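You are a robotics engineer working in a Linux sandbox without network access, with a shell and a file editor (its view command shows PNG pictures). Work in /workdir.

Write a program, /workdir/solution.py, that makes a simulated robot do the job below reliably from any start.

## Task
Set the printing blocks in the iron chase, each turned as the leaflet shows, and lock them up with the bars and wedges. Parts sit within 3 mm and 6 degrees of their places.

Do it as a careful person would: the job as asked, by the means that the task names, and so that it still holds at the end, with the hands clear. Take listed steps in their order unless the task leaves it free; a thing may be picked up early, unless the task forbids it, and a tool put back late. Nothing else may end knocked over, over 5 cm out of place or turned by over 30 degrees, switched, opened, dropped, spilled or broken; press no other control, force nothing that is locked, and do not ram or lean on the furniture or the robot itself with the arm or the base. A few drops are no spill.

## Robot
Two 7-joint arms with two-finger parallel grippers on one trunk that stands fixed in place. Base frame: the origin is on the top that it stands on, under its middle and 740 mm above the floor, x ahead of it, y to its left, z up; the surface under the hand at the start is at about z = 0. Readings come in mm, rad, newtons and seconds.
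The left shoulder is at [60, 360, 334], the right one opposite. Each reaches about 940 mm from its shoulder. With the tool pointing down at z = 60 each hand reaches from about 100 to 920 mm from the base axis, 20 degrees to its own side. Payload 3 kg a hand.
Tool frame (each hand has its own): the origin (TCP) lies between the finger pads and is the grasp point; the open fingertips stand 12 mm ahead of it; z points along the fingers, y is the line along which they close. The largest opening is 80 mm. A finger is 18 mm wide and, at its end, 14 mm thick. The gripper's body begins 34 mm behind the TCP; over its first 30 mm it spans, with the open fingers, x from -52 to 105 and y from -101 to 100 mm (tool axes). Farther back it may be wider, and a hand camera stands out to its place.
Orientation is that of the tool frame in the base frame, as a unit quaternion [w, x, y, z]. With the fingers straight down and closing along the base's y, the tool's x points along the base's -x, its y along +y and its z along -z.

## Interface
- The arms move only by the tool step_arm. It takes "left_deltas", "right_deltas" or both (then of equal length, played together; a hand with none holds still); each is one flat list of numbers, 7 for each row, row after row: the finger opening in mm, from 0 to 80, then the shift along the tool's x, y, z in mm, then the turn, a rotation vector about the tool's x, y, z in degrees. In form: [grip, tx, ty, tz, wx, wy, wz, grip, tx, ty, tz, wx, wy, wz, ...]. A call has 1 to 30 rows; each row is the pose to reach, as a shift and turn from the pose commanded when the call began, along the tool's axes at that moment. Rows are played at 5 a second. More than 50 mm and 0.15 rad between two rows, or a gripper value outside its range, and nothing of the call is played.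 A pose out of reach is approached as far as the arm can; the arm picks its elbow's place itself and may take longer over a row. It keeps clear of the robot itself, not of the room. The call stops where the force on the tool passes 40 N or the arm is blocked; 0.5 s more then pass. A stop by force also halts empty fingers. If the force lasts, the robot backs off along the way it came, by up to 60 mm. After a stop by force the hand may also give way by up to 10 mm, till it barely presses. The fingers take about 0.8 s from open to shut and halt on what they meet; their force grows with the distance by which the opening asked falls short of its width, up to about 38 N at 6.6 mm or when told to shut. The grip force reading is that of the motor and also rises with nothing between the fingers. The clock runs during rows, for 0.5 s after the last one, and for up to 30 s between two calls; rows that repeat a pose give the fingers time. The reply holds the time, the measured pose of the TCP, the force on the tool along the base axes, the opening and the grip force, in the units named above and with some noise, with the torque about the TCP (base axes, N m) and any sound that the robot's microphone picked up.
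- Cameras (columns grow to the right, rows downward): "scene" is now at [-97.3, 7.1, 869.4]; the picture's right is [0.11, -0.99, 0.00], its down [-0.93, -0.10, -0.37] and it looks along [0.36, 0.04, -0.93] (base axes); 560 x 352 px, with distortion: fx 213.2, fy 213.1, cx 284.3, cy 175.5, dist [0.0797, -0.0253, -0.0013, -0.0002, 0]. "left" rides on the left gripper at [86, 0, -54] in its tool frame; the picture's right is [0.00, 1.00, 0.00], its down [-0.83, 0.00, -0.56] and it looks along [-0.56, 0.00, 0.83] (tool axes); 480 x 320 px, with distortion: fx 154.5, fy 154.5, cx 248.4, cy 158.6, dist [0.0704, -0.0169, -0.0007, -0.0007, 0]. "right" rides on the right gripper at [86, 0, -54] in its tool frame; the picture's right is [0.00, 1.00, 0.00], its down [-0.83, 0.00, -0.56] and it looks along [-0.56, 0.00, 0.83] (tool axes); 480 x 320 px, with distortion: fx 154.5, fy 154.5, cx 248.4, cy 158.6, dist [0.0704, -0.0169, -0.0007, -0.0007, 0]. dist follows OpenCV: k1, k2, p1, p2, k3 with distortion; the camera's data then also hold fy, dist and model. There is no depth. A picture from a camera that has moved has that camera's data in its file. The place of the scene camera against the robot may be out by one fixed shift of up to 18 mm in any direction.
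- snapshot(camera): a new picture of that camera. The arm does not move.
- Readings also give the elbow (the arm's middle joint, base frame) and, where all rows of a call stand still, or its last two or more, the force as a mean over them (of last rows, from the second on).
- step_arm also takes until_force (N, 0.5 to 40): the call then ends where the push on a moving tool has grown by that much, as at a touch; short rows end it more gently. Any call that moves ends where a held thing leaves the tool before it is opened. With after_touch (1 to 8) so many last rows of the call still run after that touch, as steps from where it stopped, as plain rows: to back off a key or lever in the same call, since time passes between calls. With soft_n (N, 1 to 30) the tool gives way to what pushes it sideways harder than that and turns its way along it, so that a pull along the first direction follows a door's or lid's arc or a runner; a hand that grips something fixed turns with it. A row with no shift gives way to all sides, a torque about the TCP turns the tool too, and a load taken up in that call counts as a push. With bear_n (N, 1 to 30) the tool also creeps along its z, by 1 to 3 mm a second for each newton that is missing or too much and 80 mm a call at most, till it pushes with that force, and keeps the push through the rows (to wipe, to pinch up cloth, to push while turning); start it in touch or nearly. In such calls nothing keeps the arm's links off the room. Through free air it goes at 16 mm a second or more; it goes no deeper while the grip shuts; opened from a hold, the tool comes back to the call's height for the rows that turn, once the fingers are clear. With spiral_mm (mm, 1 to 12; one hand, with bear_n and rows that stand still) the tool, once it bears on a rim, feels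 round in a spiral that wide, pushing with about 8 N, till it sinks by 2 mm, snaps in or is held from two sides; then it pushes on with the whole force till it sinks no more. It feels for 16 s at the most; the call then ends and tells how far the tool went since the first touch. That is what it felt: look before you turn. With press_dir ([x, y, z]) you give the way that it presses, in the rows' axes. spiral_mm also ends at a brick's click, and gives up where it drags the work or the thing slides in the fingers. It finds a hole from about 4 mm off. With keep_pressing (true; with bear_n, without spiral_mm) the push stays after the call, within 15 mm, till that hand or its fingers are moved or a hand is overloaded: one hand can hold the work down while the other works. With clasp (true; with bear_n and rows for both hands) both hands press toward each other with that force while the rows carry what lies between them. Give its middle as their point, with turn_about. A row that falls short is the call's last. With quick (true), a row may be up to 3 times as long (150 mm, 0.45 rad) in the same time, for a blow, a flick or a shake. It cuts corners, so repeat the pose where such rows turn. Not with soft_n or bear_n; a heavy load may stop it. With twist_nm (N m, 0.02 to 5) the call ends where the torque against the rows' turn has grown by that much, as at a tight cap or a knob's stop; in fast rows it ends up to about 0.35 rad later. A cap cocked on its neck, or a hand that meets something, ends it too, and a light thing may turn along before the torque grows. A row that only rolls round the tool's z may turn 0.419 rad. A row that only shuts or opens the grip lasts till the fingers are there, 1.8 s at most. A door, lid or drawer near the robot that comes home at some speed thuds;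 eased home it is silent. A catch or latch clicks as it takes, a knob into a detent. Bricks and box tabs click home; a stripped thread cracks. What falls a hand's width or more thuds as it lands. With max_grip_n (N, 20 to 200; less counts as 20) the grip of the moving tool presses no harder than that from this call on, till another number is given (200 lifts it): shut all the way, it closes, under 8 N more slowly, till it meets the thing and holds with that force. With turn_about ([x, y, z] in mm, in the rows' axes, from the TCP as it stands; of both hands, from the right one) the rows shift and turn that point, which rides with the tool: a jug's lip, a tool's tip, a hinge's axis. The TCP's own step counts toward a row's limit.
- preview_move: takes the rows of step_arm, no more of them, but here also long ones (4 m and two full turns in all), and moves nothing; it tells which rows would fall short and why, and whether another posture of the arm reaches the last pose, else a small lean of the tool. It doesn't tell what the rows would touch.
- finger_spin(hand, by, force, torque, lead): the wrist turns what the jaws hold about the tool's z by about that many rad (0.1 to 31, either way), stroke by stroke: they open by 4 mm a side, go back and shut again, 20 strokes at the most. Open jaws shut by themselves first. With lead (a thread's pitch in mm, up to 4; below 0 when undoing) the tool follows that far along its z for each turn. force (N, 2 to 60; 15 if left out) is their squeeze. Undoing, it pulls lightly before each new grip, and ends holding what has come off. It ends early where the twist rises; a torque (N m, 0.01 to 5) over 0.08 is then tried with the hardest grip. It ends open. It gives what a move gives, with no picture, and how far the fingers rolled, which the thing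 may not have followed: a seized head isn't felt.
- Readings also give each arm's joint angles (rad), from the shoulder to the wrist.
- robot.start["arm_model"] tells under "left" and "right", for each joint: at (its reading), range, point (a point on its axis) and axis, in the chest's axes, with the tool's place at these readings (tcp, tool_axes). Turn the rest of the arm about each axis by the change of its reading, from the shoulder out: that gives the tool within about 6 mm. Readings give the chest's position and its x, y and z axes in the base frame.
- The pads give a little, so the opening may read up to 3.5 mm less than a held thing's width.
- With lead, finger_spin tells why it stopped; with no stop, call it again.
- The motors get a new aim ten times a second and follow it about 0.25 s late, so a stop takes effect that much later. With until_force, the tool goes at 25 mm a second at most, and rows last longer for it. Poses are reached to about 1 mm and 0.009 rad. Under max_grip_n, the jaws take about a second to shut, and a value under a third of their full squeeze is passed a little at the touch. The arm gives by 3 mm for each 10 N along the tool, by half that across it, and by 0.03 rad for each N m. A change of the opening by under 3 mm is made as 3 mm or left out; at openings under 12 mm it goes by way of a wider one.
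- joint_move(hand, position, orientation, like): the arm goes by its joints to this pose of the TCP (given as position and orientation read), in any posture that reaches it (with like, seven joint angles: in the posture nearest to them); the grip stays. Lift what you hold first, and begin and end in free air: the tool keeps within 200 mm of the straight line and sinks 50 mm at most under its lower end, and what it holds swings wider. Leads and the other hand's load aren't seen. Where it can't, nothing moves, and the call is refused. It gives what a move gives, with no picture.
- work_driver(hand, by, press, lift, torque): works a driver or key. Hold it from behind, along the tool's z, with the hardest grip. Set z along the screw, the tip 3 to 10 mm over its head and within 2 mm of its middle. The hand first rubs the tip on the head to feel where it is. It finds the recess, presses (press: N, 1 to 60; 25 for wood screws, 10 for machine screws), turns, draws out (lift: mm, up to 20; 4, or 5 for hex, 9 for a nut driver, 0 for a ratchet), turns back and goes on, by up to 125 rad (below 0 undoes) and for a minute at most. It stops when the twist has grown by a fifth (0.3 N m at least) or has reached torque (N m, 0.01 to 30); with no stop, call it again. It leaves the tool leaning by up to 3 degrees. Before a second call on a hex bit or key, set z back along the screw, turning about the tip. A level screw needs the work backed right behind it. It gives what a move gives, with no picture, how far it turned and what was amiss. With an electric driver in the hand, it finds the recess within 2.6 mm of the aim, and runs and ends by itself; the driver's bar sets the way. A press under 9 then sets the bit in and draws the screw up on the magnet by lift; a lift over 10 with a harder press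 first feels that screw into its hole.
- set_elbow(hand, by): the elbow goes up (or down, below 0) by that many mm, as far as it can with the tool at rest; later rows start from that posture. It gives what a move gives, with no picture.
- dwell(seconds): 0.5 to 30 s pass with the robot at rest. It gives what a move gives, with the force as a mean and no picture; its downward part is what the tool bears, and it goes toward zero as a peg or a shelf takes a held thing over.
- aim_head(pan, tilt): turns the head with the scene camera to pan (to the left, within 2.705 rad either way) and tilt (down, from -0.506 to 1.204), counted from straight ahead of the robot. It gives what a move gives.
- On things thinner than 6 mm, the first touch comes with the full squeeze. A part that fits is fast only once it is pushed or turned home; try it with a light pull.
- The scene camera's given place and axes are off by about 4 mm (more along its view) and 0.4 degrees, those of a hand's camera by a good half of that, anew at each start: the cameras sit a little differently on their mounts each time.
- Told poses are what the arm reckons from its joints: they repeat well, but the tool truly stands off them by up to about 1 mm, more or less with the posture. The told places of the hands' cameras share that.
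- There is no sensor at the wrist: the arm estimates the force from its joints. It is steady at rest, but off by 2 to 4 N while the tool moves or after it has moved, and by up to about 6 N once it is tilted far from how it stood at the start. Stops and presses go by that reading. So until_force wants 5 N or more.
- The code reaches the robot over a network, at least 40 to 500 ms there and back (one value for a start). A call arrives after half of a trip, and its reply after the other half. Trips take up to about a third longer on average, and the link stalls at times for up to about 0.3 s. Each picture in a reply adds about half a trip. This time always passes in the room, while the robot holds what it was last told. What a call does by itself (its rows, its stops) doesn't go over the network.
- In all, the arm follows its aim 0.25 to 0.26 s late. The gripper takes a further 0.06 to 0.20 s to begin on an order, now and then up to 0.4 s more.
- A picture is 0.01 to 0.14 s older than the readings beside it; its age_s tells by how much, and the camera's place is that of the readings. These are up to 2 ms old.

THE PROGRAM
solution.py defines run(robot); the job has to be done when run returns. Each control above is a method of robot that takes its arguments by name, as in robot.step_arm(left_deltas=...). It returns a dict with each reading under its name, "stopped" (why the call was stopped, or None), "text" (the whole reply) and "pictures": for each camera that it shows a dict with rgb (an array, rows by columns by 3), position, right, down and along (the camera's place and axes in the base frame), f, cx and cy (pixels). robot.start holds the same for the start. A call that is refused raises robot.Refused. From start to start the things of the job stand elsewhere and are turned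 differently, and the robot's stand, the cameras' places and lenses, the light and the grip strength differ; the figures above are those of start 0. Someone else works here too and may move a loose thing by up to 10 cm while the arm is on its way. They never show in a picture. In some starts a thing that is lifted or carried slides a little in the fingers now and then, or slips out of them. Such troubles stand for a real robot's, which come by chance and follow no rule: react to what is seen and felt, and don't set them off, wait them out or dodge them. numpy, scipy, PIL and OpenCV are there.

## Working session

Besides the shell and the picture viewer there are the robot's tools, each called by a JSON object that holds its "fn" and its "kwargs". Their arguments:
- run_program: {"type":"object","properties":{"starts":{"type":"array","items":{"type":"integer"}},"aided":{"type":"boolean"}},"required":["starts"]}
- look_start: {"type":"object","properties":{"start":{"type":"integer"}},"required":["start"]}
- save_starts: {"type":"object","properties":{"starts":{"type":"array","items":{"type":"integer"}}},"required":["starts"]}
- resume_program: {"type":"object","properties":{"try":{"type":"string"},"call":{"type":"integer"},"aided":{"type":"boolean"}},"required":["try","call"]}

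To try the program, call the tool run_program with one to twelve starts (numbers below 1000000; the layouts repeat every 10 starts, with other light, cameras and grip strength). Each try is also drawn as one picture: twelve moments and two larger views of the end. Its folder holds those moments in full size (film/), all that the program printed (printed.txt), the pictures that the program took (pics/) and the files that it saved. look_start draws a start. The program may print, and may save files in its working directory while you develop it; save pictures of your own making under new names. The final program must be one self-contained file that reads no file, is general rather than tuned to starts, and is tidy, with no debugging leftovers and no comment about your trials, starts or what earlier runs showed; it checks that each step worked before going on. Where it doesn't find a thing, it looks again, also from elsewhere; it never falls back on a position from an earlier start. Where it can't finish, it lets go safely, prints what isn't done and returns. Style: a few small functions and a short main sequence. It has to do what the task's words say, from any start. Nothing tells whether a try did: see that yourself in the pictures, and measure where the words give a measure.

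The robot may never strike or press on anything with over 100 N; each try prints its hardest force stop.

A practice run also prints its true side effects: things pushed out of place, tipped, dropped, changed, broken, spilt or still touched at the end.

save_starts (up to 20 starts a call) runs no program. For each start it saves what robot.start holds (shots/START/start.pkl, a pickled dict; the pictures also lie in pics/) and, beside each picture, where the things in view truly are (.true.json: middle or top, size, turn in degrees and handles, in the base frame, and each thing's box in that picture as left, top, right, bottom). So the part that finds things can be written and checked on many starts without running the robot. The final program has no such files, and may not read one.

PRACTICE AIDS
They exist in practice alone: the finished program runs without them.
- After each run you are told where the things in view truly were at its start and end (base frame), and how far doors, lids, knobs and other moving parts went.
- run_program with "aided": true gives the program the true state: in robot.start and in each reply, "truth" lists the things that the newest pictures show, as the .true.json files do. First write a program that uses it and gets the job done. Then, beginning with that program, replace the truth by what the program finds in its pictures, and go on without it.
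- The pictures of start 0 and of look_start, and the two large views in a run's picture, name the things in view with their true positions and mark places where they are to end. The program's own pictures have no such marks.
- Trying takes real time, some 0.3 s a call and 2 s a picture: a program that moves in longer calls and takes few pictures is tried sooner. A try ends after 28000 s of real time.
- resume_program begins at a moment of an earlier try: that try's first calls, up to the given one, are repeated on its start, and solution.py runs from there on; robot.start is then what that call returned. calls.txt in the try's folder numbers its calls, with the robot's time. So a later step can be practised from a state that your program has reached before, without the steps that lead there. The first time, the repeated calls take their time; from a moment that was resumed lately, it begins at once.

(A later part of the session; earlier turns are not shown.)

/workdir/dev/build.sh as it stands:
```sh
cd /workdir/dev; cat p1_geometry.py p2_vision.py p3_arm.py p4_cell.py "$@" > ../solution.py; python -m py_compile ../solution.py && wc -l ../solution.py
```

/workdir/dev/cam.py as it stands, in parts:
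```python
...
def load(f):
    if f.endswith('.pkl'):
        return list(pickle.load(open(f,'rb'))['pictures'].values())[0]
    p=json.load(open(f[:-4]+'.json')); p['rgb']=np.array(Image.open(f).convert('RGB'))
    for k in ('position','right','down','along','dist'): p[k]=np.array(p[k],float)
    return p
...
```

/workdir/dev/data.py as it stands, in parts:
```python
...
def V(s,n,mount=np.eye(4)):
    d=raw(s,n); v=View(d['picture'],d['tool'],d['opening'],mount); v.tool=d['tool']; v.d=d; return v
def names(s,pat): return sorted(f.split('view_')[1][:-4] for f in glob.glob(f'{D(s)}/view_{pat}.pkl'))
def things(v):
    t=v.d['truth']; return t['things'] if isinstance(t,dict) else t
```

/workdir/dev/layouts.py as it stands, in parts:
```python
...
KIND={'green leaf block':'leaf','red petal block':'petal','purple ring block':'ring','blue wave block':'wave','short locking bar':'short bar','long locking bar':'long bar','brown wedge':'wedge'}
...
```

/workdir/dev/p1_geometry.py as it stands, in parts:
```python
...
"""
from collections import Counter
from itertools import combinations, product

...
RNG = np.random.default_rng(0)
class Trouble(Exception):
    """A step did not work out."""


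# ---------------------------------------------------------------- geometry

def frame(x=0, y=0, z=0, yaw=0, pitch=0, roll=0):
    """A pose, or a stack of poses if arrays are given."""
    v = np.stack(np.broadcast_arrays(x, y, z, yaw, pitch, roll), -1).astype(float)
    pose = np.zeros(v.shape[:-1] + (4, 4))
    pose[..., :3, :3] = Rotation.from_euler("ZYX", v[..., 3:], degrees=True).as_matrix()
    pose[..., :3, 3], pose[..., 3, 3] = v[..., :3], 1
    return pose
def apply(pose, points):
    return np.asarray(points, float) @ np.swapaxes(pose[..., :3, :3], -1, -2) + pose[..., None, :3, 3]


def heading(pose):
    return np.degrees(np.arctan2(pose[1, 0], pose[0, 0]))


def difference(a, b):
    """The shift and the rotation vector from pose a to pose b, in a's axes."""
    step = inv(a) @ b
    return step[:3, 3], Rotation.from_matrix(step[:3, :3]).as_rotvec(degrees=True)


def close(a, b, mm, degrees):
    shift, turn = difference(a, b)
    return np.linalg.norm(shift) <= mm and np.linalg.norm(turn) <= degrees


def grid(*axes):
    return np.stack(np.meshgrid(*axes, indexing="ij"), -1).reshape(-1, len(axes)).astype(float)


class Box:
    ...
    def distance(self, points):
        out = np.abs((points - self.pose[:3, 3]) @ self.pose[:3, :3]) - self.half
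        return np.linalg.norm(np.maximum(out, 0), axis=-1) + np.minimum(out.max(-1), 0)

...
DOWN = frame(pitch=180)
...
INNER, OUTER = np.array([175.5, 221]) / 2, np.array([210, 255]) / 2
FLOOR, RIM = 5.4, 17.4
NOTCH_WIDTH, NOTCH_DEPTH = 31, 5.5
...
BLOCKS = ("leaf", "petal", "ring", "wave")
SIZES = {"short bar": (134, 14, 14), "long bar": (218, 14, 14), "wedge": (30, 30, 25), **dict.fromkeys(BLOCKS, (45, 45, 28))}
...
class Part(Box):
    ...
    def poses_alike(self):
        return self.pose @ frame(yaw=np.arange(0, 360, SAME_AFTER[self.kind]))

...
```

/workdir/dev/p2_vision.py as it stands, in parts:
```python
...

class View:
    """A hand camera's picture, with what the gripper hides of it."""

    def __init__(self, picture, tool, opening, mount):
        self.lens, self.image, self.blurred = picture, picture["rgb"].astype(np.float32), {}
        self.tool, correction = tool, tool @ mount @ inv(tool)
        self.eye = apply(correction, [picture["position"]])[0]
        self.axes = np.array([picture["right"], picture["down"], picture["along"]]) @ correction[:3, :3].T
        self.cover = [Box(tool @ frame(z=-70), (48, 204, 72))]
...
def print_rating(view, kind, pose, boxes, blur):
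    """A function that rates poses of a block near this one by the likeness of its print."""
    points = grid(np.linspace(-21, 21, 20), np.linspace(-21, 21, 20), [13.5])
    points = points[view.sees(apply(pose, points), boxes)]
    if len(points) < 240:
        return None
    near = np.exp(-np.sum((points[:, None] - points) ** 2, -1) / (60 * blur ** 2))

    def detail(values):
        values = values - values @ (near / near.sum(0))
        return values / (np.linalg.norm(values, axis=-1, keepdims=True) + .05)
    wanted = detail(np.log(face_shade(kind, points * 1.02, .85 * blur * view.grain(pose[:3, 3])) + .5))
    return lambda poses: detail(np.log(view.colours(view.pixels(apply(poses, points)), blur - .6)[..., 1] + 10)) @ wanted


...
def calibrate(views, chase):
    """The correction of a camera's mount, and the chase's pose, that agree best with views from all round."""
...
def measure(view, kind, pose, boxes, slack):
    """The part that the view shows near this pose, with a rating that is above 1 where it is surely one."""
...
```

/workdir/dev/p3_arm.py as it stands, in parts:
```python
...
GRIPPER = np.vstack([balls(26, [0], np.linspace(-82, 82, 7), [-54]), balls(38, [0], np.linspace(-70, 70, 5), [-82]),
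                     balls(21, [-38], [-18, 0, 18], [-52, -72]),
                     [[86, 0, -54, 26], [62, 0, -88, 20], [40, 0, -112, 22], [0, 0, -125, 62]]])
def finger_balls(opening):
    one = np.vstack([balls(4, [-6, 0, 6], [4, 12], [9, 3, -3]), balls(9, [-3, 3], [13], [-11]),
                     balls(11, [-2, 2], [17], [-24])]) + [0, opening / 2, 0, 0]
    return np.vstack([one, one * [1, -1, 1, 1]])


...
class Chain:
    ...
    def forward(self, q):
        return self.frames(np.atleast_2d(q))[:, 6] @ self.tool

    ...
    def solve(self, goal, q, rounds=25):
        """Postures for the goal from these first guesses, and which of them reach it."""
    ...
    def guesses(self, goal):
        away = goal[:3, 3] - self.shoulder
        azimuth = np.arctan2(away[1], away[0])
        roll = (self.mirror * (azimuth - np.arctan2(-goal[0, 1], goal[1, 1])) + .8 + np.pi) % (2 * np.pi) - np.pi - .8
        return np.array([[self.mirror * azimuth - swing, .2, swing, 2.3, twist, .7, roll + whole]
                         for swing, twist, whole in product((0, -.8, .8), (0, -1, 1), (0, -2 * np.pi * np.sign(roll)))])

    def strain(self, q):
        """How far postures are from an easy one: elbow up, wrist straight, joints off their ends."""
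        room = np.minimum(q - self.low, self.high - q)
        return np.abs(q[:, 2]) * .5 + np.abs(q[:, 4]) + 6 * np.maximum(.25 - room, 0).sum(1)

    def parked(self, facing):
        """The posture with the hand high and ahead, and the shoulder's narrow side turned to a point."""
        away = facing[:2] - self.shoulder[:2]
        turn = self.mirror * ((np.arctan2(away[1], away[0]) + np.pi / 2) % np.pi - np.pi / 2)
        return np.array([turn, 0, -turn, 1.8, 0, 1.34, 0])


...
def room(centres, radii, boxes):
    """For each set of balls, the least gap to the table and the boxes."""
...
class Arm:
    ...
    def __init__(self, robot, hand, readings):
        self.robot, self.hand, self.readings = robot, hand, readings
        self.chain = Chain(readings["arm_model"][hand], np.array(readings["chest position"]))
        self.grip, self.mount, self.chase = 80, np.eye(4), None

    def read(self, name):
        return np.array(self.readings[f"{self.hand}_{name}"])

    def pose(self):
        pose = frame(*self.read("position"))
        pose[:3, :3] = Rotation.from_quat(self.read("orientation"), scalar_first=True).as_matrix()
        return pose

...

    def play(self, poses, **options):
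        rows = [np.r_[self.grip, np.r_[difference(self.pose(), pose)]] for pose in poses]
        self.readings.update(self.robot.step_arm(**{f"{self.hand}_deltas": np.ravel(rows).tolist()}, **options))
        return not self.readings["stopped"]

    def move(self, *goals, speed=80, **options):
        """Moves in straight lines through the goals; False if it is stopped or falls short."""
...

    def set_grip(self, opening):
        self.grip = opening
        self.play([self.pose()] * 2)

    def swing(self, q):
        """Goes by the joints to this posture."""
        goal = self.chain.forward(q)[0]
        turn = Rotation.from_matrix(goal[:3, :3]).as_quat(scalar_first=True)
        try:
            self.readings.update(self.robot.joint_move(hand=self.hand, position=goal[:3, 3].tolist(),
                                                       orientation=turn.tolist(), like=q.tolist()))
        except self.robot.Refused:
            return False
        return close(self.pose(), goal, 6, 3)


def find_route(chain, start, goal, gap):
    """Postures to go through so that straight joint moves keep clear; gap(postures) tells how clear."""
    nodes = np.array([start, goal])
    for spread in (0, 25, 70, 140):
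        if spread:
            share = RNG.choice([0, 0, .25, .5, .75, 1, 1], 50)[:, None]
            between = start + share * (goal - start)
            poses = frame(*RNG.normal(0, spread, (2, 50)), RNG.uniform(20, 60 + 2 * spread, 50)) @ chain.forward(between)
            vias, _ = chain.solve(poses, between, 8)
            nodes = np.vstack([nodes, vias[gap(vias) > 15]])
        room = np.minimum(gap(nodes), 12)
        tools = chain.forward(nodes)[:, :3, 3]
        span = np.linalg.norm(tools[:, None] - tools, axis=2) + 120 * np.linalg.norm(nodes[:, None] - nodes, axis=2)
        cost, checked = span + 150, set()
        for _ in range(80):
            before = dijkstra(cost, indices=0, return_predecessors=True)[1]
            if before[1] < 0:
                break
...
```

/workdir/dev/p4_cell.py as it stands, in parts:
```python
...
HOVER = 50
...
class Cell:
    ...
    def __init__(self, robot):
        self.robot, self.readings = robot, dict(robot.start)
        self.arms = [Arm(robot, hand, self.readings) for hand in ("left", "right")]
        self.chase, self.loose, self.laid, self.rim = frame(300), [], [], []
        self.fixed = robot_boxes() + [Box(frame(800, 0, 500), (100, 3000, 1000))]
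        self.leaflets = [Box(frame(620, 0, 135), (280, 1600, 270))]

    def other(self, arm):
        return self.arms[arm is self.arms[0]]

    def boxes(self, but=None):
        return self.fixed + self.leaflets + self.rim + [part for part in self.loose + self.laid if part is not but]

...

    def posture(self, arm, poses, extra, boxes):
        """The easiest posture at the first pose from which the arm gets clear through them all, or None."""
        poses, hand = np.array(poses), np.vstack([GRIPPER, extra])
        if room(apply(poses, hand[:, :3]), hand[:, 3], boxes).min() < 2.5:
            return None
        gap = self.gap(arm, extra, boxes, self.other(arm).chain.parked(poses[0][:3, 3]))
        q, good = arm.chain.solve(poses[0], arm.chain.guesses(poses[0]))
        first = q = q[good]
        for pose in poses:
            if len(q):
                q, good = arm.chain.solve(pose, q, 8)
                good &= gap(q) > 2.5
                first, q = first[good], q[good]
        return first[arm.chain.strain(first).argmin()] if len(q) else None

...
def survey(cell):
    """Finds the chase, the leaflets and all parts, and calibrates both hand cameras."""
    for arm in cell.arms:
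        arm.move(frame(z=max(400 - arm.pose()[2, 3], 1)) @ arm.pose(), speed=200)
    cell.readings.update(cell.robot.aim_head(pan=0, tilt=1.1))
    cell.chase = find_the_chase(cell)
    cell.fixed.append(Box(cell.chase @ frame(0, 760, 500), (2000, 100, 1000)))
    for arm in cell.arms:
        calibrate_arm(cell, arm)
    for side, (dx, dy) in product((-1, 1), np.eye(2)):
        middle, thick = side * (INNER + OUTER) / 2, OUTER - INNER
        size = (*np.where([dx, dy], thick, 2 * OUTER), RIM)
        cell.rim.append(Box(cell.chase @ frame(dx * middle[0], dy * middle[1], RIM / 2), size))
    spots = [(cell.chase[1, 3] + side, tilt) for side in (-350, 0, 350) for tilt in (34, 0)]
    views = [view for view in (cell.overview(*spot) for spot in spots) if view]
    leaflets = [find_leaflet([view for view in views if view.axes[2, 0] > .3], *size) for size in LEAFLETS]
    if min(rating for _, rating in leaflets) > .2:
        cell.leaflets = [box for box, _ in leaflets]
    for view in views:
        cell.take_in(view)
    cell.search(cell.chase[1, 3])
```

```bash
cd /workdir && cat runs/007_start2/calls.txt | tail -70; cat runs/007_start2/printed.txt; cat dev/data.py dev/t7.py dev/layouts.py
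```

```text
81 176.4 s dwell
82 177.8 s step_arm
83 181.4 s step_arm
84 182.8 s step_arm
85 184.1 s step_arm
86 185.6 s dwell
87 187.3 s step_arm
88 188.9 s dwell
89 190.4 s step_arm
90 192.0 s dwell
91 193.4 s step_arm
92 195.3 s step_arm
93 196.9 s step_arm
94 198.1 s step_arm
95 199.7 s dwell
96 201.4 s step_arm
97 203.0 s dwell
98 204.5 s step_arm
99 206.1 s dwell
100 207.8 s step_arm
101 210.0 s step_arm
102 213.3 s joint_move
103 215.8 s joint_move
104 218.0 s step_arm
105 219.6 s step_arm
106 221.2 s step_arm
107 222.4 s step_arm
108 224.1 s dwell
109 225.7 s step_arm
110 227.2 s dwell
111 228.9 s step_arm
112 230.4 s dwell
113 232.0 s step_arm
114 233.8 s step_arm
115 235.3 s step_arm
116 236.5 s step_arm
117 238.1 s dwell
118 239.7 s step_arm
119 241.3 s dwell
120 242.9 s step_arm
121 244.5 s dwell
122 246.1 s step_arm
123 249.7 s step_arm
124 251.0 s step_arm
125 252.1 s step_arm
126 253.8 s dwell
127 255.4 s step_arm
128 257.0 s dwell
129 258.6 s step_arm
130 260.2 s dwell
131 261.6 s step_arm
132 265.2 s step_arm
133 266.5 s step_arm
134 267.7 s step_arm
135 269.3 s dwell
136 271.1 s step_arm
137 272.7 s dwell
138 274.2 s step_arm
139 275.7 s dwell
140 277.1 s step_arm
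141 279.4 s step_arm
142 281.1 s step_arm
143 282.3 s step_arm
144 283.9 s dwell
145 285.7 s step_arm
146 287.3 s dwell
147 288.9 s step_arm
148 290.5 s dwell
149 292.3 s step_arm
150 294.5 s step_arm
survey 100.0 74.17149662971497 17 Counter()
left [ 0.14 -0.25 -1.77 -0.05  0.04  0.  ] [306.35 -10.33] -0.1238535244175121
right [ 0.31 -0.23 -0.7   0.11 -0.24  0.  ] [306.55  -9.37] -0.12966806849283796
left floor 0 0 [ 9.7 -2.1  6.1  6.   6.1 21.7]
left floor 50 -80 [ 9.9 -2.5  6.2  8.9  6.2 21.1]
left rim 50 -119 [21.   0.7 18.2  8.4 18.2 23.9]
left rim 96 -80 [20.7 -0.5 18.2  6.5 18.2 18.7]
left table -20 -155 [ 4.3 -2.2  0.1  6.3  0.1 16.6]
right floor 0 0 [ 8.6  2.2  6.2 10.9  6.1 25.1]
right floor 50 -80 [ 8.9  0.   6.3  9.3  6.3 27.2]
right rim 50 -119 [20.7  0.8 18.1  9.8 18.1 26.6]
right rim 96 -80 [21.5  1.7 18.1  9.5 18.1 25.3]
right table -20 -155 [ 4.7  0.6  0.5  0.1  0.4 12.7]
import sys,glob,pickle,time; sys.path.insert(0,'/workdir/dev')
import cam, mont
exec(''.join(open(f'/workdir/dev/{f}.py').read() for f in('p1_geometry','p2_vision','p3_arm')))
from layouts import KIND
np.set_printoptions(precision=2,suppress=True,linewidth=170)
def D(s): return '/workdir/runs/'+('005_start0' if s==0 else f'006_start{s}')
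def raw(s,n): return pickle.load(open(f'{D(s)}/view_{n}.pkl','rb'))
def V(s,n,mount=np.eye(4)):
    d=raw(s,n); v=View(d['picture'],d['tool'],d['opening'],mount); v.tool=d['tool']; v.d=d; return v
def names(s,pat): return sorted(f.split('view_')[1][:-4] for f in glob.glob(f'{D(s)}/view_{pat}.pkl'))
def things(v):
    t=v.d['truth']; return t['things'] if isinstance(t,dict) else t
exec(open('/workdir/dev/data.py').read())
TURN={'leaf':0,'ring':0,'wave':90,'petal':-90}
CAL=pickle.load(open('/tmp/cal.pkl','rb')); E={}
for s in range(10):
    for n in names(s,'h*'):
        h=n.split('_')[1]
        if (s,h) not in CAL: continue
        v=V(s,n,CAL[s,h][0]); k=KIND[n.split('_',2)[2].replace('_',' ')]
        c=[t for t in things(v) if KIND.get(t['name'])==k and np.hypot(*(t['centre'][:2]-v.tool[:2,3]))<15]
        if not c: continue
        t=c[0]; P=frame(*t['centre'][:2],SIZES[k][2]/2,t['yaw']+TURN.get(k,0))
        others=[Part(KIND[u['name']],frame(*u['centre'],u['yaw'])) for u in things(v) if u is not t and u['name'] in KIND]
        if n.startswith('held'):
            P[2,3]=t['centre'][2]
            p=measure(v,k,P,(),(3,3,2,3,0,0)); G=inv(v.tool)@p.pose
            print('held',s,h,k,G[:3,3],'%.2f r %.2f'%((heading(G)+45)%90-45,p.rating),'truth',(inv(v.tool)@P)[:3,3])
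        else:
            p=measure(v,k,P@frame(*RNG.uniform(-5,5,2),0,RNG.uniform(-8,8)*(.3 if 'bar' in k else 1)),others,(8,8,0,12 if 'bar' not in k else 4,0,0))
            d=v.tool[:3,:3].T@(p.pose[:3,3]-P[:3,3]); e=(d[0],d[1],heading(inv(P)@p.pose),p.rating); E.setdefault(k,[]).append(e)
            if np.hypot(*d[:2])>1.8 or abs(e[2])>1.5 or e[3]<1.1: print('hover',s,n,np.array(e))
for k,e in E.items(): print(k,len(e),np.mean(e,0),np.std(e,0),np.min(e,0)[3].round(2))
import json
CH={0:138,1:80,2:-20,3:185,4:185,5:-112,6:-25,7:-15,8:170,9:200}
KIND={'green leaf block':'leaf','red petal block':'petal','purple ring block':'ring','blue wave block':'wave','short locking bar':'short bar','long locking bar':'long bar','brown wedge':'wedge'}
def truth(s):
    d={}
    for ss in (s%10,s%10+10):
      for c in ['scene','left','right']:
        for t in json.load(open(f'/workdir/shots/{ss}/pics/000_{c}.true.json'))['things']:
            if t['name'] in KIND and not any(abs(t['centre'][0]-k[1])+abs(t['centre'][1]-k[2])<8 for k in d):
                d[(KIND[t['name']],t['centre'][0],t['centre'][1])]=t['yaw']
    return [(*k,v) for k,v in d.items()]
```

View /workdir/start0/pics/000_scene.png

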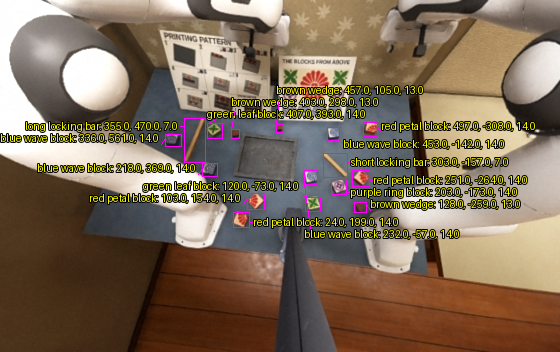

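```bash
cd /workdir && ls . runs runs/007_start2 runs/007_start2/* v shots | head -150
```

```text
runs/007_start2/calls.txt
runs/007_start2/film.png
runs/007_start2/printed.txt
runs/007_start2/solution.py

.:
__pycache__
dev
pics
runs
shots
solution.py
start0
v

runs:
002_start1
003_start0
004_start0
005_start0
006_start1
006_start2
006_start3
006_start4
006_start5
006_start6
006_start7
006_start8
006_start9
007_start2

runs/007_start2:
calls.txt
film
film.png
pics
printed.txt
solution.py

runs/007_start2/film:
00_0s.png
01_20s.png
02_36s.png
03_56s.png
04_73s.png
05_91s.png
06_128s.png
07_151s.png
08_181s.png
09_216s.png
10_254s.png
11_295s.png

runs/007_start2/pics:
000_left.json
000_left.png
000_right.json
000_right.png
000_scene.json
000_scene.png
007_left.json
007_left.png
012_left.json
012_left.png
016_left.json
016_left.png
020_left.json
020_left.png
024_left.json
024_left.png
032_right.json
032_right.png
036_right.json
036_right.png
040_right.json
040_right.png
044_right.json
044_right.png
049_right.json
049_right.png
053_right.json
053_right.png
057_left.json
057_left.png
061_left.json
061_left.png
064_left.json
064_left.png
068_left.json
068_left.png

shots:
0
1
10
11
12
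13
14
15
16
17
18
19
2
3
4
5
6
7
8
9

v:
a.png
all0.png
all1.png
all2.png
b.png
left.png
right.png
scene.png
```

```bash
cd /workdir/dev && sed -i 's/^FLOOR, RIM = 5.4, 17.4/FLOOR, RIM = 6, 18/' p1_geometry.py && cat > mkcal.py <<'E'
exec(open('/workdir/dev/data.py').read())
CY={0:139.5,1:89.5,2:-10,3:190,4:189.5,5:-110,6:-10,7:-10,8:189,9:191}
CAL={}
for s in range(10):
    for h in ('left','right'):
        ns=names(s,f'cal_{h}*')
        if len(ns)<3: continue
        m,c,r=calibrate([V(s,n) for n in ns],frame(306,CY[s]))
        CAL[s,h]=(m,c); print(s,h,len(ns),np.r_[difference(np.eye(4),m)],c[:2,3],'%.2f %.2f'%(heading(c),r))
pickle.dump(CAL,open('/tmp/cal.pkl','wb'))
E
time python mkcal.py && time python t7.py; ls /tmp/*.pkl
```

```text
0 left 4 [-1.14 -0.39 -2.28 -0.14  0.29  0.  ] [306.49 139.57] 0.07 0.48
0 right 4 [-0.44 -0.37 -2.32  0.06  0.37 -0.  ] [307.01 138.81] 0.09 0.50
1 left 4 [ 0.14 -1.52 -1.54 -0.05 -0.34 -0.  ] [306.45  89.35] 0.04 0.48
1 right 4 [ 1.86  0.26  1.02 -0.11 -0.03 -0.  ] [306.84  89.4 ] -0.16 0.51
2 left 4 [-0.01 -0.03 -2.19 -0.    0.02  0.  ] [306.62 -10.1 ] -0.06 0.50
2 right 4 [ 0.05 -0.53 -1.4   0.04 -0.16  0.  ] [306.39  -9.38] -0.13 0.52
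3 right 4 [ 0.95  2.27  2.09 -0.11 -0.06 -0.  ] [306.39 189.93] 0.07 0.51
4 right 4 [-0.14  1.65  1.15  0.06 -0.24  0.  ] [305.96 189.36] -0.13 0.48
5 left 4 [ 0.5  -1.23 -1.18  0.18 -0.18  0.  ] [ 306.79 -110.1 ] 0.22 0.47
5 right 4 [ 2.74  1.29 -1.92 -0.06  0.07  0.  ] [ 305.96 -109.17] 0.25 0.50
6 left 4 [-0.38  3.14 -3.83 -0.02 -0.12 -0.  ] [305.61  -9.55] -0.16 0.49
6 right 4 [-0.63  2.66  0.26 -0.1   0.1   0.  ] [305.57 -11.2 ] -0.28 0.46
7 left 4 [-0.3  -0.04  1.97 -0.14  0.05  0.  ] [305.41  -9.87] -0.34 0.48
7 right 4 [ 0.61  2.23 -2.01 -0.06  0.06  0.  ] [305.52 -11.03] -0.28 0.48
8 right 4 [-0.39  1.78 -2.75  0.14 -0.08  0.  ] [306.63 189.15] 0.22 0.46
9 right 4 [-2.15 -0.03  4.37 -0.06 -0.02 -0.  ] [305.48 190.92] 0.04 0.48
hover 0 hover_left_short_locking_bar [-2.62  0.12 -0.23  2.28]
hover 0 hover_right_brown_wedge [-0.44 -1.27  2.33  1.46]
hover 0 hover_right_red_petal_block [-1.72  1.19 -0.06  1.42]
held 1 right petal [-2.08  0.36 14.37] -0.64 r 1.35 truth [-0.22  0.2  14.3 ]
hover 2 hover_right_green_leaf_block [-1.31 -1.25  0.23  1.34]
held 3 right wave [ 0.62 -0.61 13.06] 0.49 r 1.25 truth [ 0.57 -0.1  14.2 ]
held 3 right petal [-0.86 -0.29 13.8 ] -0.61 r 1.27 truth [ 0.7   0.43 14.  ]
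hover 3 hover_right_brown_wedge [ 0.1  -0.74  1.94  1.97]
held 4 right petal [-1.94  0.51 14.2 ] 1.48 r 1.21 truth [-0.43  0.59 13.7 ]
held 5 right wedge [ 0.59  0.45 14.49] -0.12 r 1.77 truth [-0.83 -0.6  15.4 ]
held 6 right wedge [-0.53 -0.99 15.07] 0.44 r 1.73 truth [-0.03 -0.3  15.4 ]
held 7 left wave [ 0.49  0.59 12.97] 0.30 r 1.26 truth [ 0.42  0.28 13.7 ]
held 8 right petal [-1.04 -0.26 13.9 ] 0.36 r 1.33 truth [ 0.57  0.14 13.9 ]
held 9 right wedge [-0.3  -0.79 14.73] 0.24 r 2.09 truth [-0.25  0.04 15.1 ]
held 9 right leaf [-0.87 -0.29 12.92] -0.81 r 1.14 truth [ 0.91 -0.22 14.4 ]
held 9 right petal [-1.75 -0.85 13.19] -0.03 r 1.21 truth [ 0.19 -0.37 13.5 ]
wedge 6 [-0.51 -0.33  0.92  1.58] [0.4  0.78 0.89 0.19] 1.46
ring 3 [-0.67  0.63 -0.33  1.37] [0.45 0.52 0.02 0.01] 1.35
petal 9 [-1.09  0.03  0.04  1.4 ] [0.62 0.64 0.41 0.01] 1.37
short bar 1 [-2.62  0.12 -0.23  2.28] [0. 0. 0. 0.] 2.28
wave 4 [-0.12 -0.17 -0.    1.38] [0.75 0.85 0.14 0.01] 1.36
leaf 2 [-1.43 -0.87  0.3   1.38] [0.13 0.38 0.07 0.04] 1.34
/tmp/best.pkl
/tmp/cal.pkl
/tmp/leaf.pkl
real	0m24.800s
user	0m24.578s
sys	0m0.906s

real	0m1.876s
user	0m3.482s
sys	0m0.084s
```

```bash
cd /workdir/dev && cat > t8.py <<'E'
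src=open('/workdir/dev/data.py').read()
exec(src)
vis=open('/workdir/dev/p2_vision.py').read()
TURN={'leaf':0,'ring':0,'wave':90,'petal':-90}
CAL=pickle.load(open('/tmp/cal.pkl','rb'))
S=[]
for s in range(10):
    for n in names(s,'h*'):
        h=n.split('_')[1]
        if (s,h) not in CAL: continue
        v=V(s,n,CAL[s,h][0]); k=KIND[n.split('_',2)[2].replace('_',' ')]
        if k not in BLOCKS: continue
        c=[t for t in things(v) if KIND.get(t['name'])==k and np.hypot(*(t['centre'][:2]-v.tool[:2,3]))<15]
        if not c: continue
        t=c[0]; P=frame(*t['centre'][:2],14 if n.startswith('hover') else t['centre'][2],t['yaw']+TURN.get(k,0))
        S.append((n[:4],v,k,P))
for z in (13.5,14,14.5,15):
  for sc in (1.0,1.01,1.02,1.03):
    exec(vis.replace('[13.5])',f'[{z}])').replace('points * 1.02',f'points * {sc}').replace('class View:','class View2:'))
    E={}
    for n,v,k,P in S:
        p=measure(v,k,P,(),(4,4,0,3,0,0)); d=v.tool[:3,:3].T@(p.pose[:3,3]-P[:3,3]); E.setdefault(n,[]).append((d[0],d[1],p.rating))
    print(z,sc,[(n,np.mean(e,0).round(3),np.std(e,0)[:2]) for n,e in E.items()])
E
python t8.py
```

```text
13.5 1.0 [('hove', array([-0.86, -0.03,  1.4 ]), array([0.76, 0.84])), ('held', array([-1.94, -0.24,  1.25]), array([1.04, 0.38]))]
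13.5 1.01 [('hove', array([-0.85, -0.03,  1.4 ]), array([0.75, 0.81])), ('held', array([-1.94, -0.24,  1.25]), array([1.03, 0.34]))]
13.5 1.02 [('hove', array([-0.85, -0.02,  1.39]), array([0.74, 0.78])), ('held', array([-1.95, -0.21,  1.23]), array([1.04, 0.31]))]
13.5 1.03 [('hove', array([-0.85, -0.01,  1.36]), array([0.74, 0.75])), ('held', array([-1.95, -0.19,  1.2 ]), array([1.03, 0.3 ]))]
14 1.0 [('hove', array([-0.42, -0.03,  1.39]), array([0.77, 0.85])), ('held', array([-1.13, -0.25,  1.23]), array([1.01, 0.42]))]
14 1.01 [('hove', array([-0.42, -0.03,  1.4 ]), array([0.75, 0.82])), ('held', array([-1.12, -0.23,  1.25]), array([1.01, 0.37]))]
14 1.02 [('hove', array([-0.41, -0.02,  1.39]), array([0.75, 0.78])), ('held', array([-1.13, -0.22,  1.24]), array([0.99, 0.37]))]
14 1.03 [('hove', array([-0.4 , -0.01,  1.38]), array([0.73, 0.75])), ('held', array([-1.11, -0.2 ,  1.22]), array([1.  , 0.32]))]
14.5 1.0 [('hove', array([ 0.01, -0.03,  1.38]), array([0.77, 0.87])), ('held', array([-0.3 , -0.26,  1.21]), array([0.99, 0.47]))]
14.5 1.01 [('hove', array([ 0.  , -0.02,  1.39]), array([0.75, 0.83])), ('held', array([-0.31, -0.23,  1.23]), array([0.99, 0.42]))]
14.5 1.02 [('hove', array([ 0.03, -0.01,  1.4 ]), array([0.74, 0.79])), ('held', array([-0.31, -0.23,  1.24]), array([0.98, 0.39]))]
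14.5 1.03 [('hove', array([ 0.02, -0.01,  1.39]), array([0.73, 0.77])), ('held', array([-0.28, -0.22,  1.23]), array([0.99, 0.36]))]
15 1.0 [('hove', array([ 0.45, -0.02,  1.36]), array([0.79, 0.89])), ('held', array([ 0.52, -0.24,  1.17]), array([1.  , 0.55]))]
15 1.01 [('hove', array([ 0.45, -0.02,  1.38]), array([0.76, 0.84])), ('held', array([ 0.5 , -0.24,  1.21]), array([0.97, 0.45]))]
15 1.02 [('hove', array([ 0.45, -0.02,  1.39]), array([0.74, 0.8 ])), ('held', array([ 0.53, -0.22,  1.23]), array([0.96, 0.42]))]
15 1.03 [('hove', array([ 0.46, -0.01,  1.39]), array([0.73, 0.77])), ('held', array([ 0.52, -0.23,  1.23]), array([0.96, 0.35]))]
```

```bash
cd /workdir/dev && sed -i 's/\[13.5\])/[14.5])/' p2_vision.py && python - <<'E'
import re
s=open('p3_arm.py').read()
s=s.replace('''        self.grip, self.mount, self.chase = 80, np.eye(4), None

''','''        self.grip, self.mount, self.chase, self.held = 80, np.eye(4), None, None

''')
s=s.replace('''    def play(self, poses, **options):
        rows = [np.r_[self.grip, np.r_[difference(self.pose(), pose)]] for pose in poses]
        self.readings.update(self.robot.step_arm(**{f"{self.hand}_deltas": np.ravel(rows).tolist()}, **options))
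        return not self.readings["stopped"]
''','''    def holds(self, part):
        return abs(self.read("opening") - SIZES[part.kind][1] + .5) < 3.5

    def note(self, reply):
        """Takes in a reply; False if its call was stopped."""
        self.readings.update(reply)
        if self.held and not self.holds(self.held):
            part, self.held = self.held, None
            raise Lost(part, "slipped out of the fingers")
        return not reply["stopped"]

    def play(self, poses, **options):
        rows = [np.r_[self.grip, np.r_[difference(self.pose(), pose)]] for pose in poses]
        return self.note(self.robot.step_arm(**{f"{self.hand}_deltas": np.ravel(rows).tolist()}, **options))
''')
s=s.replace('''            self.readings.update(self.robot.joint_move(hand=self.hand, position=goal[:3, 3].tolist(),
                                                       orientation=turn.tolist(), like=q.tolist()))
''','''            self.note(self.robot.joint_move(hand=self.hand, position=goal[:3, 3].tolist(),
                                            orientation=turn.tolist(), like=q.tolist()))
''')
s=s.replace('''    def set_grip(self, opening):
        self.grip = opening
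        self.play([self.pose()] * 2)
''','''    def set_grip(self, opening):
        if opening != self.grip:
            self.grip = opening
            self.play([self.pose()] * 2)
''')
s=s.replace('''    nodes = np.array([start, goal])
    for spread in (0, 25, 70, 140):
        if spread:
            share = RNG.choice([0, 0, .25, .5, .75, 1, 1], 50)[:, None]
            between = start + share * (goal - start)
            poses = frame(*RNG.normal(0, spread, (2, 50)), RNG.uniform(20, 60 + 2 * spread, 50)) @ chain.forward(between)
''','''    nodes = np.array([start, goal])
    for spread in (0, 6, 25, 70, 140):
        if spread:
            share = RNG.choice([0, 0, .25, .5, .75, 1, 1], 50)[:, None]
            between = start + share * (goal - start)
            shifts = frame(*RNG.normal(0, spread, (2, 50)), RNG.uniform(0, 50 + 2 * spread, 50))
            poses = shifts @ chain.forward(between)
''')
open('p3_arm.py','w').write(s)
s=open('p1_geometry.py').read()
s=s.replace('''    """A step did not work out."""

''','''    """A step did not work out."""


class Lost(Trouble):
    """A part is not where it was thought to be."""

    def __init__(self, part, how):
        super().__init__(f"a {part.kind} {how}")
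        self.part = part

''')
s=s.replace('''def heading(pose):''','''def raised(pose, mm):
    return frame(z=mm) @ pose


def heading(pose):''')
open('p1_geometry.py','w').write(s)
s=open('p4_cell.py').read()
s=s.replace('''        self.chase, self.loose, self.laid, self.rim = frame(300), [], [], []
''','''        self.chase, self.loose, self.laid, self.rim, self.failed = frame(300), [], [], [], []
''')
s=s.replace('''    def posture(self, arm, poses, extra, boxes):
        """The easiest posture at the first pose from which the arm gets clear through them all, or None."""
        poses, hand = np.array(poses), np.vstack([GRIPPER, extra])
        if room(apply(poses, hand[:, :3]), hand[:, 3], boxes).min() < 2.5:
            return None
        gap = self.gap(arm, extra, boxes, self.other(arm).chain.parked(poses[0][:3, 3]))
        q, good = arm.chain.solve(poses[0], arm.chain.guesses(poses[0]))
''','''    def posture(self, arm, poses, extra, boxes, guess=None):
        """The easiest posture at the first pose from which the arm gets clear through them all, or None."""
        poses, hand = np.array(poses), np.vstack([GRIPPER, extra])
        tried = any(arm is failed and close(pose, poses[-1], 8, 8) for failed, pose in self.failed)
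        if tried or room(apply(poses, hand[:, :3]), hand[:, 3], boxes).min() < 2.5:
            return None
        gap = self.gap(arm, extra, boxes, self.other(arm).chain.parked(poses[0][:3, 3]))
        q, good = arm.chain.solve(poses[0], arm.chain.guesses(poses[0]) if guess is None else guess[None])
''')
s=s.replace("arm.move(frame(z=max(400 - arm.pose()[2, 3], 1)) @ arm.pose(), speed=200)","arm.move(raised(arm.pose(), max(400 - arm.pose()[2, 3], 1)), speed=200)")
open('p4_cell.py','w').write(s)
E
cat > p5_plans.py <<'E'


# ---------------------------------------------------------------- plans

TIP, TILTS = 12, (0, 15, -15, 30, 45)
DEPTHS = {"wedge": 10, "short bar": 7, "long bar": 7, **dict.fromkeys(BLOCKS, 13)}
BAR_HOLDS = {"short bar": (0, -45, 45), "long bar": (-28, 28, -80, 80)}

# An arm takes a part with the tool at grip (in the part's frame) to the goal pose, in these postures above both.
Carry = namedtuple("Carry", "arm part grip goal start end")
# An arm draws a part to the goal pose with its shut fingertips, from this posture above it.
Drag = namedtuple("Drag", "arm part grip goal start")


def fingertips(kind, depth, tilts, holds=None):
    """Poses of the tool in a part's frame with the fingertips this far under its top, upright ones first."""
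    shifts, turns = (BAR_HOLDS[kind][:holds], (0, 180)) if "bar" in kind else ([0], (0, 90, 180, 270))
    for tilt, shift, turn in product(tilts, shifts, turns):
        height = SIZES[kind][2] / 2 - depth + (5 if depth else 9) * abs(np.sin(np.radians(tilt)))
        yield frame(0, 0, height, turn) @ frame(shift, pitch=tilt) @ DOWN @ frame(z=-TIP)


def open_for(part):
    return SIZES[part.kind][1] + 12


def reach(cell, arm, part, pose, grip, guess=None):
    """The posture above a part, were it at this pose, from which the open fingers get round it; or None."""
    tool = pose @ grip
    return cell.posture(arm, [raised(tool, HOVER), tool], finger_balls(open_for(part)), cell.boxes(part), guess)


def homeward(kind):
    """Along which of the chase's axes a part is pushed against its neighbours."""
    return np.array({"wedge": (0, 0), "long bar": (1, 0)}.get(kind, (1, 1)))


def landings(cell, arm, place, grip):
    """Poses for a part beside its place that leave room for the fingers, each with the posture above it."""
    for pose in place.poses_alike():
        closing = np.round(np.abs((pose @ grip)[:2, 1]))
        if place.kind == "wedge" and closing @ np.abs(place.pose[:2, 0]) > .5:
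            continue
        short_of = homeward(place.kind) * np.where(closing, 18.5, 6)
        over_rim = max(RIM + 1.3 + TIP - (pose @ grip)[2, 3], 0)
        goal = arm.chase @ frame(*-short_of, over_rim) @ pose
        tools = [raised(goal @ grip, HOVER), raised(arm.chase @ pose @ grip, TIP), goal @ grip]
        end = cell.posture(arm, tools, NO_BALLS, cell.boxes())
        if end is not None:
            yield goal, end


def carries_to(cell, place, part, pose):
    """The ways to take a part, were it at this pose, straight to its place."""
    for arm, grip in product(cell.arms, fingertips(part.kind, DEPTHS[part.kind], [0], 1)):
        start = reach(cell, arm, part, pose, grip)
        if start is not None:
            yield from (Carry(arm, part, grip, goal, start, end) for goal, end in landings(cell, arm, place, grip))


def effort(cell, carry):
    """How awkward a carry is: strained postures, much turning, little room for the fingers."""
    fingers = finger_balls(open_for(carry.part))
    centres = apply(raised(carry.part.pose @ carry.grip, 0)[None], fingers[:, :3])
    tight = max(15 - min(box.distance(centres).min() - 4 for box in cell.boxes(carry.part)), 0)
    postures = np.array([carry.start, carry.end])
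    return carry.arm.chain.strain(postures).sum() + .1 * np.abs(carry.end - carry.start).sum() + .15 * tight


def is_free(cell, part, pose, margin):
    outline = apply(pose, grid(np.linspace(-1, 1, 11), [-1, 0, 1], [0]) * part.half)
    inside = Box(cell.chase, (*2 * OUTER, 60))
    return all(box.distance(outline).min() > margin for box in cell.boxes(part) + [inside])


def handovers(cell, place, part):
    """Free spots on the table from which a part can be taken to its place, nearest ones first."""
    spots = grid(np.arange(130, 480, 35), cell.chase[1, 3] + np.arange(-420, 421, 35))
    for x, y in sorted(spots, key=lambda spot: np.linalg.norm(spot - part.pose[:2, 3])):
        for pose in frame(x, y, part.half[2], np.array([0, 90])):
            if is_free(cell, part, pose, 30) and any(carries_to(cell, place, part, pose)):
                yield pose


def ferries(cell, place, part):
    """The ways to take a part to a spot from which it can be taken to its place."""
    starts = [(arm, grip, reach(cell, arm, part, part.pose, grip))
              for grip in fingertips(part.kind, DEPTHS[part.kind], TILTS) for arm in cell.arms]
    starts = [start for start in starts if start[2] is not None]
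    for spot in handovers(cell, place, part) if starts else ():
        for (arm, grip, start), goal in product(starts, spot @ frame(yaw=np.array([0, 180]))):
            end = reach(cell, arm, part, goal, grip)
            if end is not None:
                yield Carry(arm, part, grip, goal, start, end)


def drags(cell, part):
    """The ways to draw a part that can't be gripped to where it can."""
    shifts = [frame(*mm * np.array([np.cos(angle), np.sin(angle)]))
              for mm in (35, 60, 90) for angle in np.radians(np.arange(0, 360, 30))]
    goals = [shift @ part.pose for shift in shifts]
    now = min(box.distance(apply(part.pose, grid([-1, 0, 1], [-1, 1], [0]) * part.half)).min() for box in cell.boxes(part))
    for goal in goals:
        way = np.linspace(part.pose, goal, 7)[1:]
        if not all(is_free(cell, part, pose, min(now - 1, 5)) for pose in way) or not is_free(cell, part, goal, 15):
            continue
        grips = product(fingertips(part.kind, DEPTHS[part.kind], TILTS), cell.arms)
        if all(reach(cell, arm, part, goal, grip) is None for grip, arm in grips):
            continue
        for grip, arm in product(fingertips(part.kind, 0, TILTS), cell.arms):
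            tools = [raised(part.pose @ grip, HOVER), part.pose @ grip, way[2] @ grip, goal @ grip]
            start = cell.posture(arm, tools, finger_balls(0), cell.boxes(part))
            if start is not None:
                yield Drag(arm, part, grip, goal, start)


def next_step(cell, place):
    """The best way to get a loose part nearer to this place, or None."""
    parts = [part for part in cell.loose if part.kind == place.kind]
    direct = [carry for part in parts for carry in carries_to(cell, place, part, part.pose)]
    if direct:
        return min(direct, key=lambda carry: effort(cell, carry))
    return next(chain(*[ferries(cell, place, part) for part in parts], *[drags(cell, part) for part in parts]), None)
E
sed -i 's/NO_LOAD/NO_BALLS/g' p4_cell.py
sed -i 's/^from collections import Counter/from collections import Counter, namedtuple/; s/^from itertools import combinations, product/from itertools import chain, combinations, product/' p1_geometry.py
grep -n "chain" p3_arm.py | head -30; python - <<'E'
import pickle
print(pickle.load(open('/tmp/leaf.pkl','rb')).keys() if False else '')
E
cat t6.py
```

```text
131:def clearance(chain, q, extra, boxes, other):
133:    centres, radii = chain.balls(q, extra)
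147:        self.chain = Chain(readings["arm_model"][hand], np.array(readings["chest position"]))
198:        goal = self.chain.forward(q)[0]
208:def find_route(chain, start, goal, gap):
216:            poses = shifts @ chain.forward(between)
217:            vias, _ = chain.solve(poses, between, 8)
220:        tools = chain.forward(nodes)[:, :3, 3]

exec(open('/workdir/dev/data.py').read())
TURN={'leaf':0,'ring':0,'wave':90,'petal':-90}
CAL=pickle.load(open('/tmp/cal.pkl','rb')); LEAF=pickle.load(open('/tmp/leaf.pkl','rb'))
good={k:[] for k in SIZES}; NS=['mid0','mid1','left0','left1','right0','right1']
for s in map(int,sys.argv[1]):
    C=CAL[s,'right'][1]; cy=C[1,3]; T=[]
    boxes=robot_boxes()+[Box(*b) for b in LEAF[s]]+[Box(C@frame(z=8),(210,255,16))]
    for n in NS:
        for t in things(V(s,n)):
            if t['name'] in KIND and not any(np.hypot(t['centre'][0]-u[1],t['centre'][1]-u[2])<5 for u in T): T.append((KIND[t['name']],*t['centre'][:2],t['yaw']))
    found={}; t0=time.time(); allp=[]
    for n in NS:
        v=V(s,n); v=V(s,n,CAL.get((s,v.d['hand']),[np.eye(4)])[0]); ey=v.eye[1]; lo,hi=max(ey-450,cy-590),min(ey+450,cy+590)
        for p in find_parts(v,SIZES,(280,(lo+hi)/2),(360,(hi-lo)/2),boxes):
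            P=p.pose; allp.append(p)
            m=[u for u in T if np.hypot(u[1]-P[0,3],u[2]-P[1,3])<12]
            if m and m[0][0]==p.kind and abs(dy:=(heading(P)-m[0][3]-TURN.get(p.kind,0)+45)%SAME_AFTER[p.kind]-45)<12:
                good[p.kind].append((p.rating,np.hypot(m[0][1]-P[0,3],m[0][2]-P[1,3]),abs(dy))); found.setdefault(m[0],[]).append(p.rating)
            elif p.kind!='wedge' or m or sum(u[0]=='wedge' for u in T)>2: print('  false',s,n,p.kind,P[:2,3],'%.0f %.2f'%(heading(P),p.rating),m)
    print(s,len(T),len(best_apart(allp)),'%.1fs'%(time.time()-t0),'missing',[u for u in T if u not in found],'worst',sorted((round(float(max(r)),2),u[0],len(r)) for u,r in found.items())[:3])
for k,g in good.items(): print(k,len(g),*np.percentile(g,[0,10,50,90,100],axis=0).T)
```

```bash
cd /workdir/dev && ls -la && head -20 p1_geometry.py && grep -n "Lost\|def raised\|NO_BALLS\|failed" p*.py | head -30 && wc -l p*.py
```

```text
total 132
drwxr-xr-x 2 agent agent  4096 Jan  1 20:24 .
drwxr-xr-x 9 agent agent  4096 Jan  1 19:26 ..
-rw-r--r-- 1 agent agent   153 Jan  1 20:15 build.sh
-rw-r--r-- 1 agent agent  2007 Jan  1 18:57 cam.py
-rw-r--r-- 1 agent agent  4785 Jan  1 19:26 collect.py
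-rw-r--r-- 1 agent agent   723 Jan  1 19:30 data.py
-rw-r--r-- 1 agent agent  2170 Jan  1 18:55 kin.py
-rw-r--r-- 1 agent agent   684 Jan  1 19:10 layouts.py
-rw-r--r-- 1 agent agent   449 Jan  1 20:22 mkcal.py
-rw-r--r-- 1 agent agent   614 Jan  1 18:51 mont.py
-rw-r--r-- 1 agent agent  5027 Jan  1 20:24 p1_geometry.py
-rw-r--r-- 1 agent agent 14810 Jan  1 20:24 p2_vision.py
-rw-r--r-- 1 agent agent 11965 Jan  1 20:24 p3_arm.py
-rw-r--r-- 1 agent agent  7307 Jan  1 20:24 p4_cell.py
-rw-r--r-- 1 agent agent  6370 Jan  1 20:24 p5_plans.py
-rw-r--r-- 1 agent agent  1155 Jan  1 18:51 t1.py
-rw-r--r-- 1 agent agent   371 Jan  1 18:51 t2.py
-rw-r--r-- 1 agent agent  2231 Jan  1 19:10 t3.py
-rw-r--r-- 1 agent agent  2145 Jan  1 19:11 t4.py
-rw-r--r-- 1 agent agent   883 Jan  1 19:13 t5.py
-rw-r--r-- 1 agent agent  1673 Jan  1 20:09 t6.py
-rw-r--r-- 1 agent agent  1390 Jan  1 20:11 t7.py
-rw-r--r-- 1 agent agent  1122 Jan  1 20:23 t8.py
-rw-r--r-- 1 agent agent  1318 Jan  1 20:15 touch.py
"""Sets the printing blocks in the chase as the leaflet shows and locks them up.

Lengths are in mm, angles of frames in degrees, joint angles in rad. Poses are 4 x 4 matrices.
"""
from collections import Counter, namedtuple
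from itertools import chain, combinations, product

import cv2
import numpy as np
from scipy import ndimage
from scipy.sparse.csgraph import dijkstra
from scipy.spatial.transform import Rotation

inv = np.linalg.inv
RNG = np.random.default_rng(0)


class Trouble(Exception):
    """A step did not work out."""

p1_geometry.py:22:class Lost(Trouble):
p1_geometry.py:45:def raised(pose, mm):
p3_arm.py:170:            raise Lost(part, "slipped out of the fingers")
p4_cell.py:6:NO_BALLS = np.zeros((0, 4))
p4_cell.py:15:        self.chase, self.loose, self.laid, self.rim, self.failed = frame(300), [], [], [], []
p4_cell.py:32:        tried = any(arm is failed and close(pose, poses[-1], 8, 8) for failed, pose in self.failed)
p4_cell.py:45:    def swing(self, arm, q, load=NO_BALLS):
p4_cell.py:58:    def travel(self, arm, q, load=NO_BALLS):
p5_plans.py:48:        end = cell.posture(arm, tools, NO_BALLS, cell.boxes())
  130 p1_geometry.py
  284 p2_vision.py
  239 p3_arm.py
  151 p4_cell.py
  123 p5_plans.py
  927 total
```

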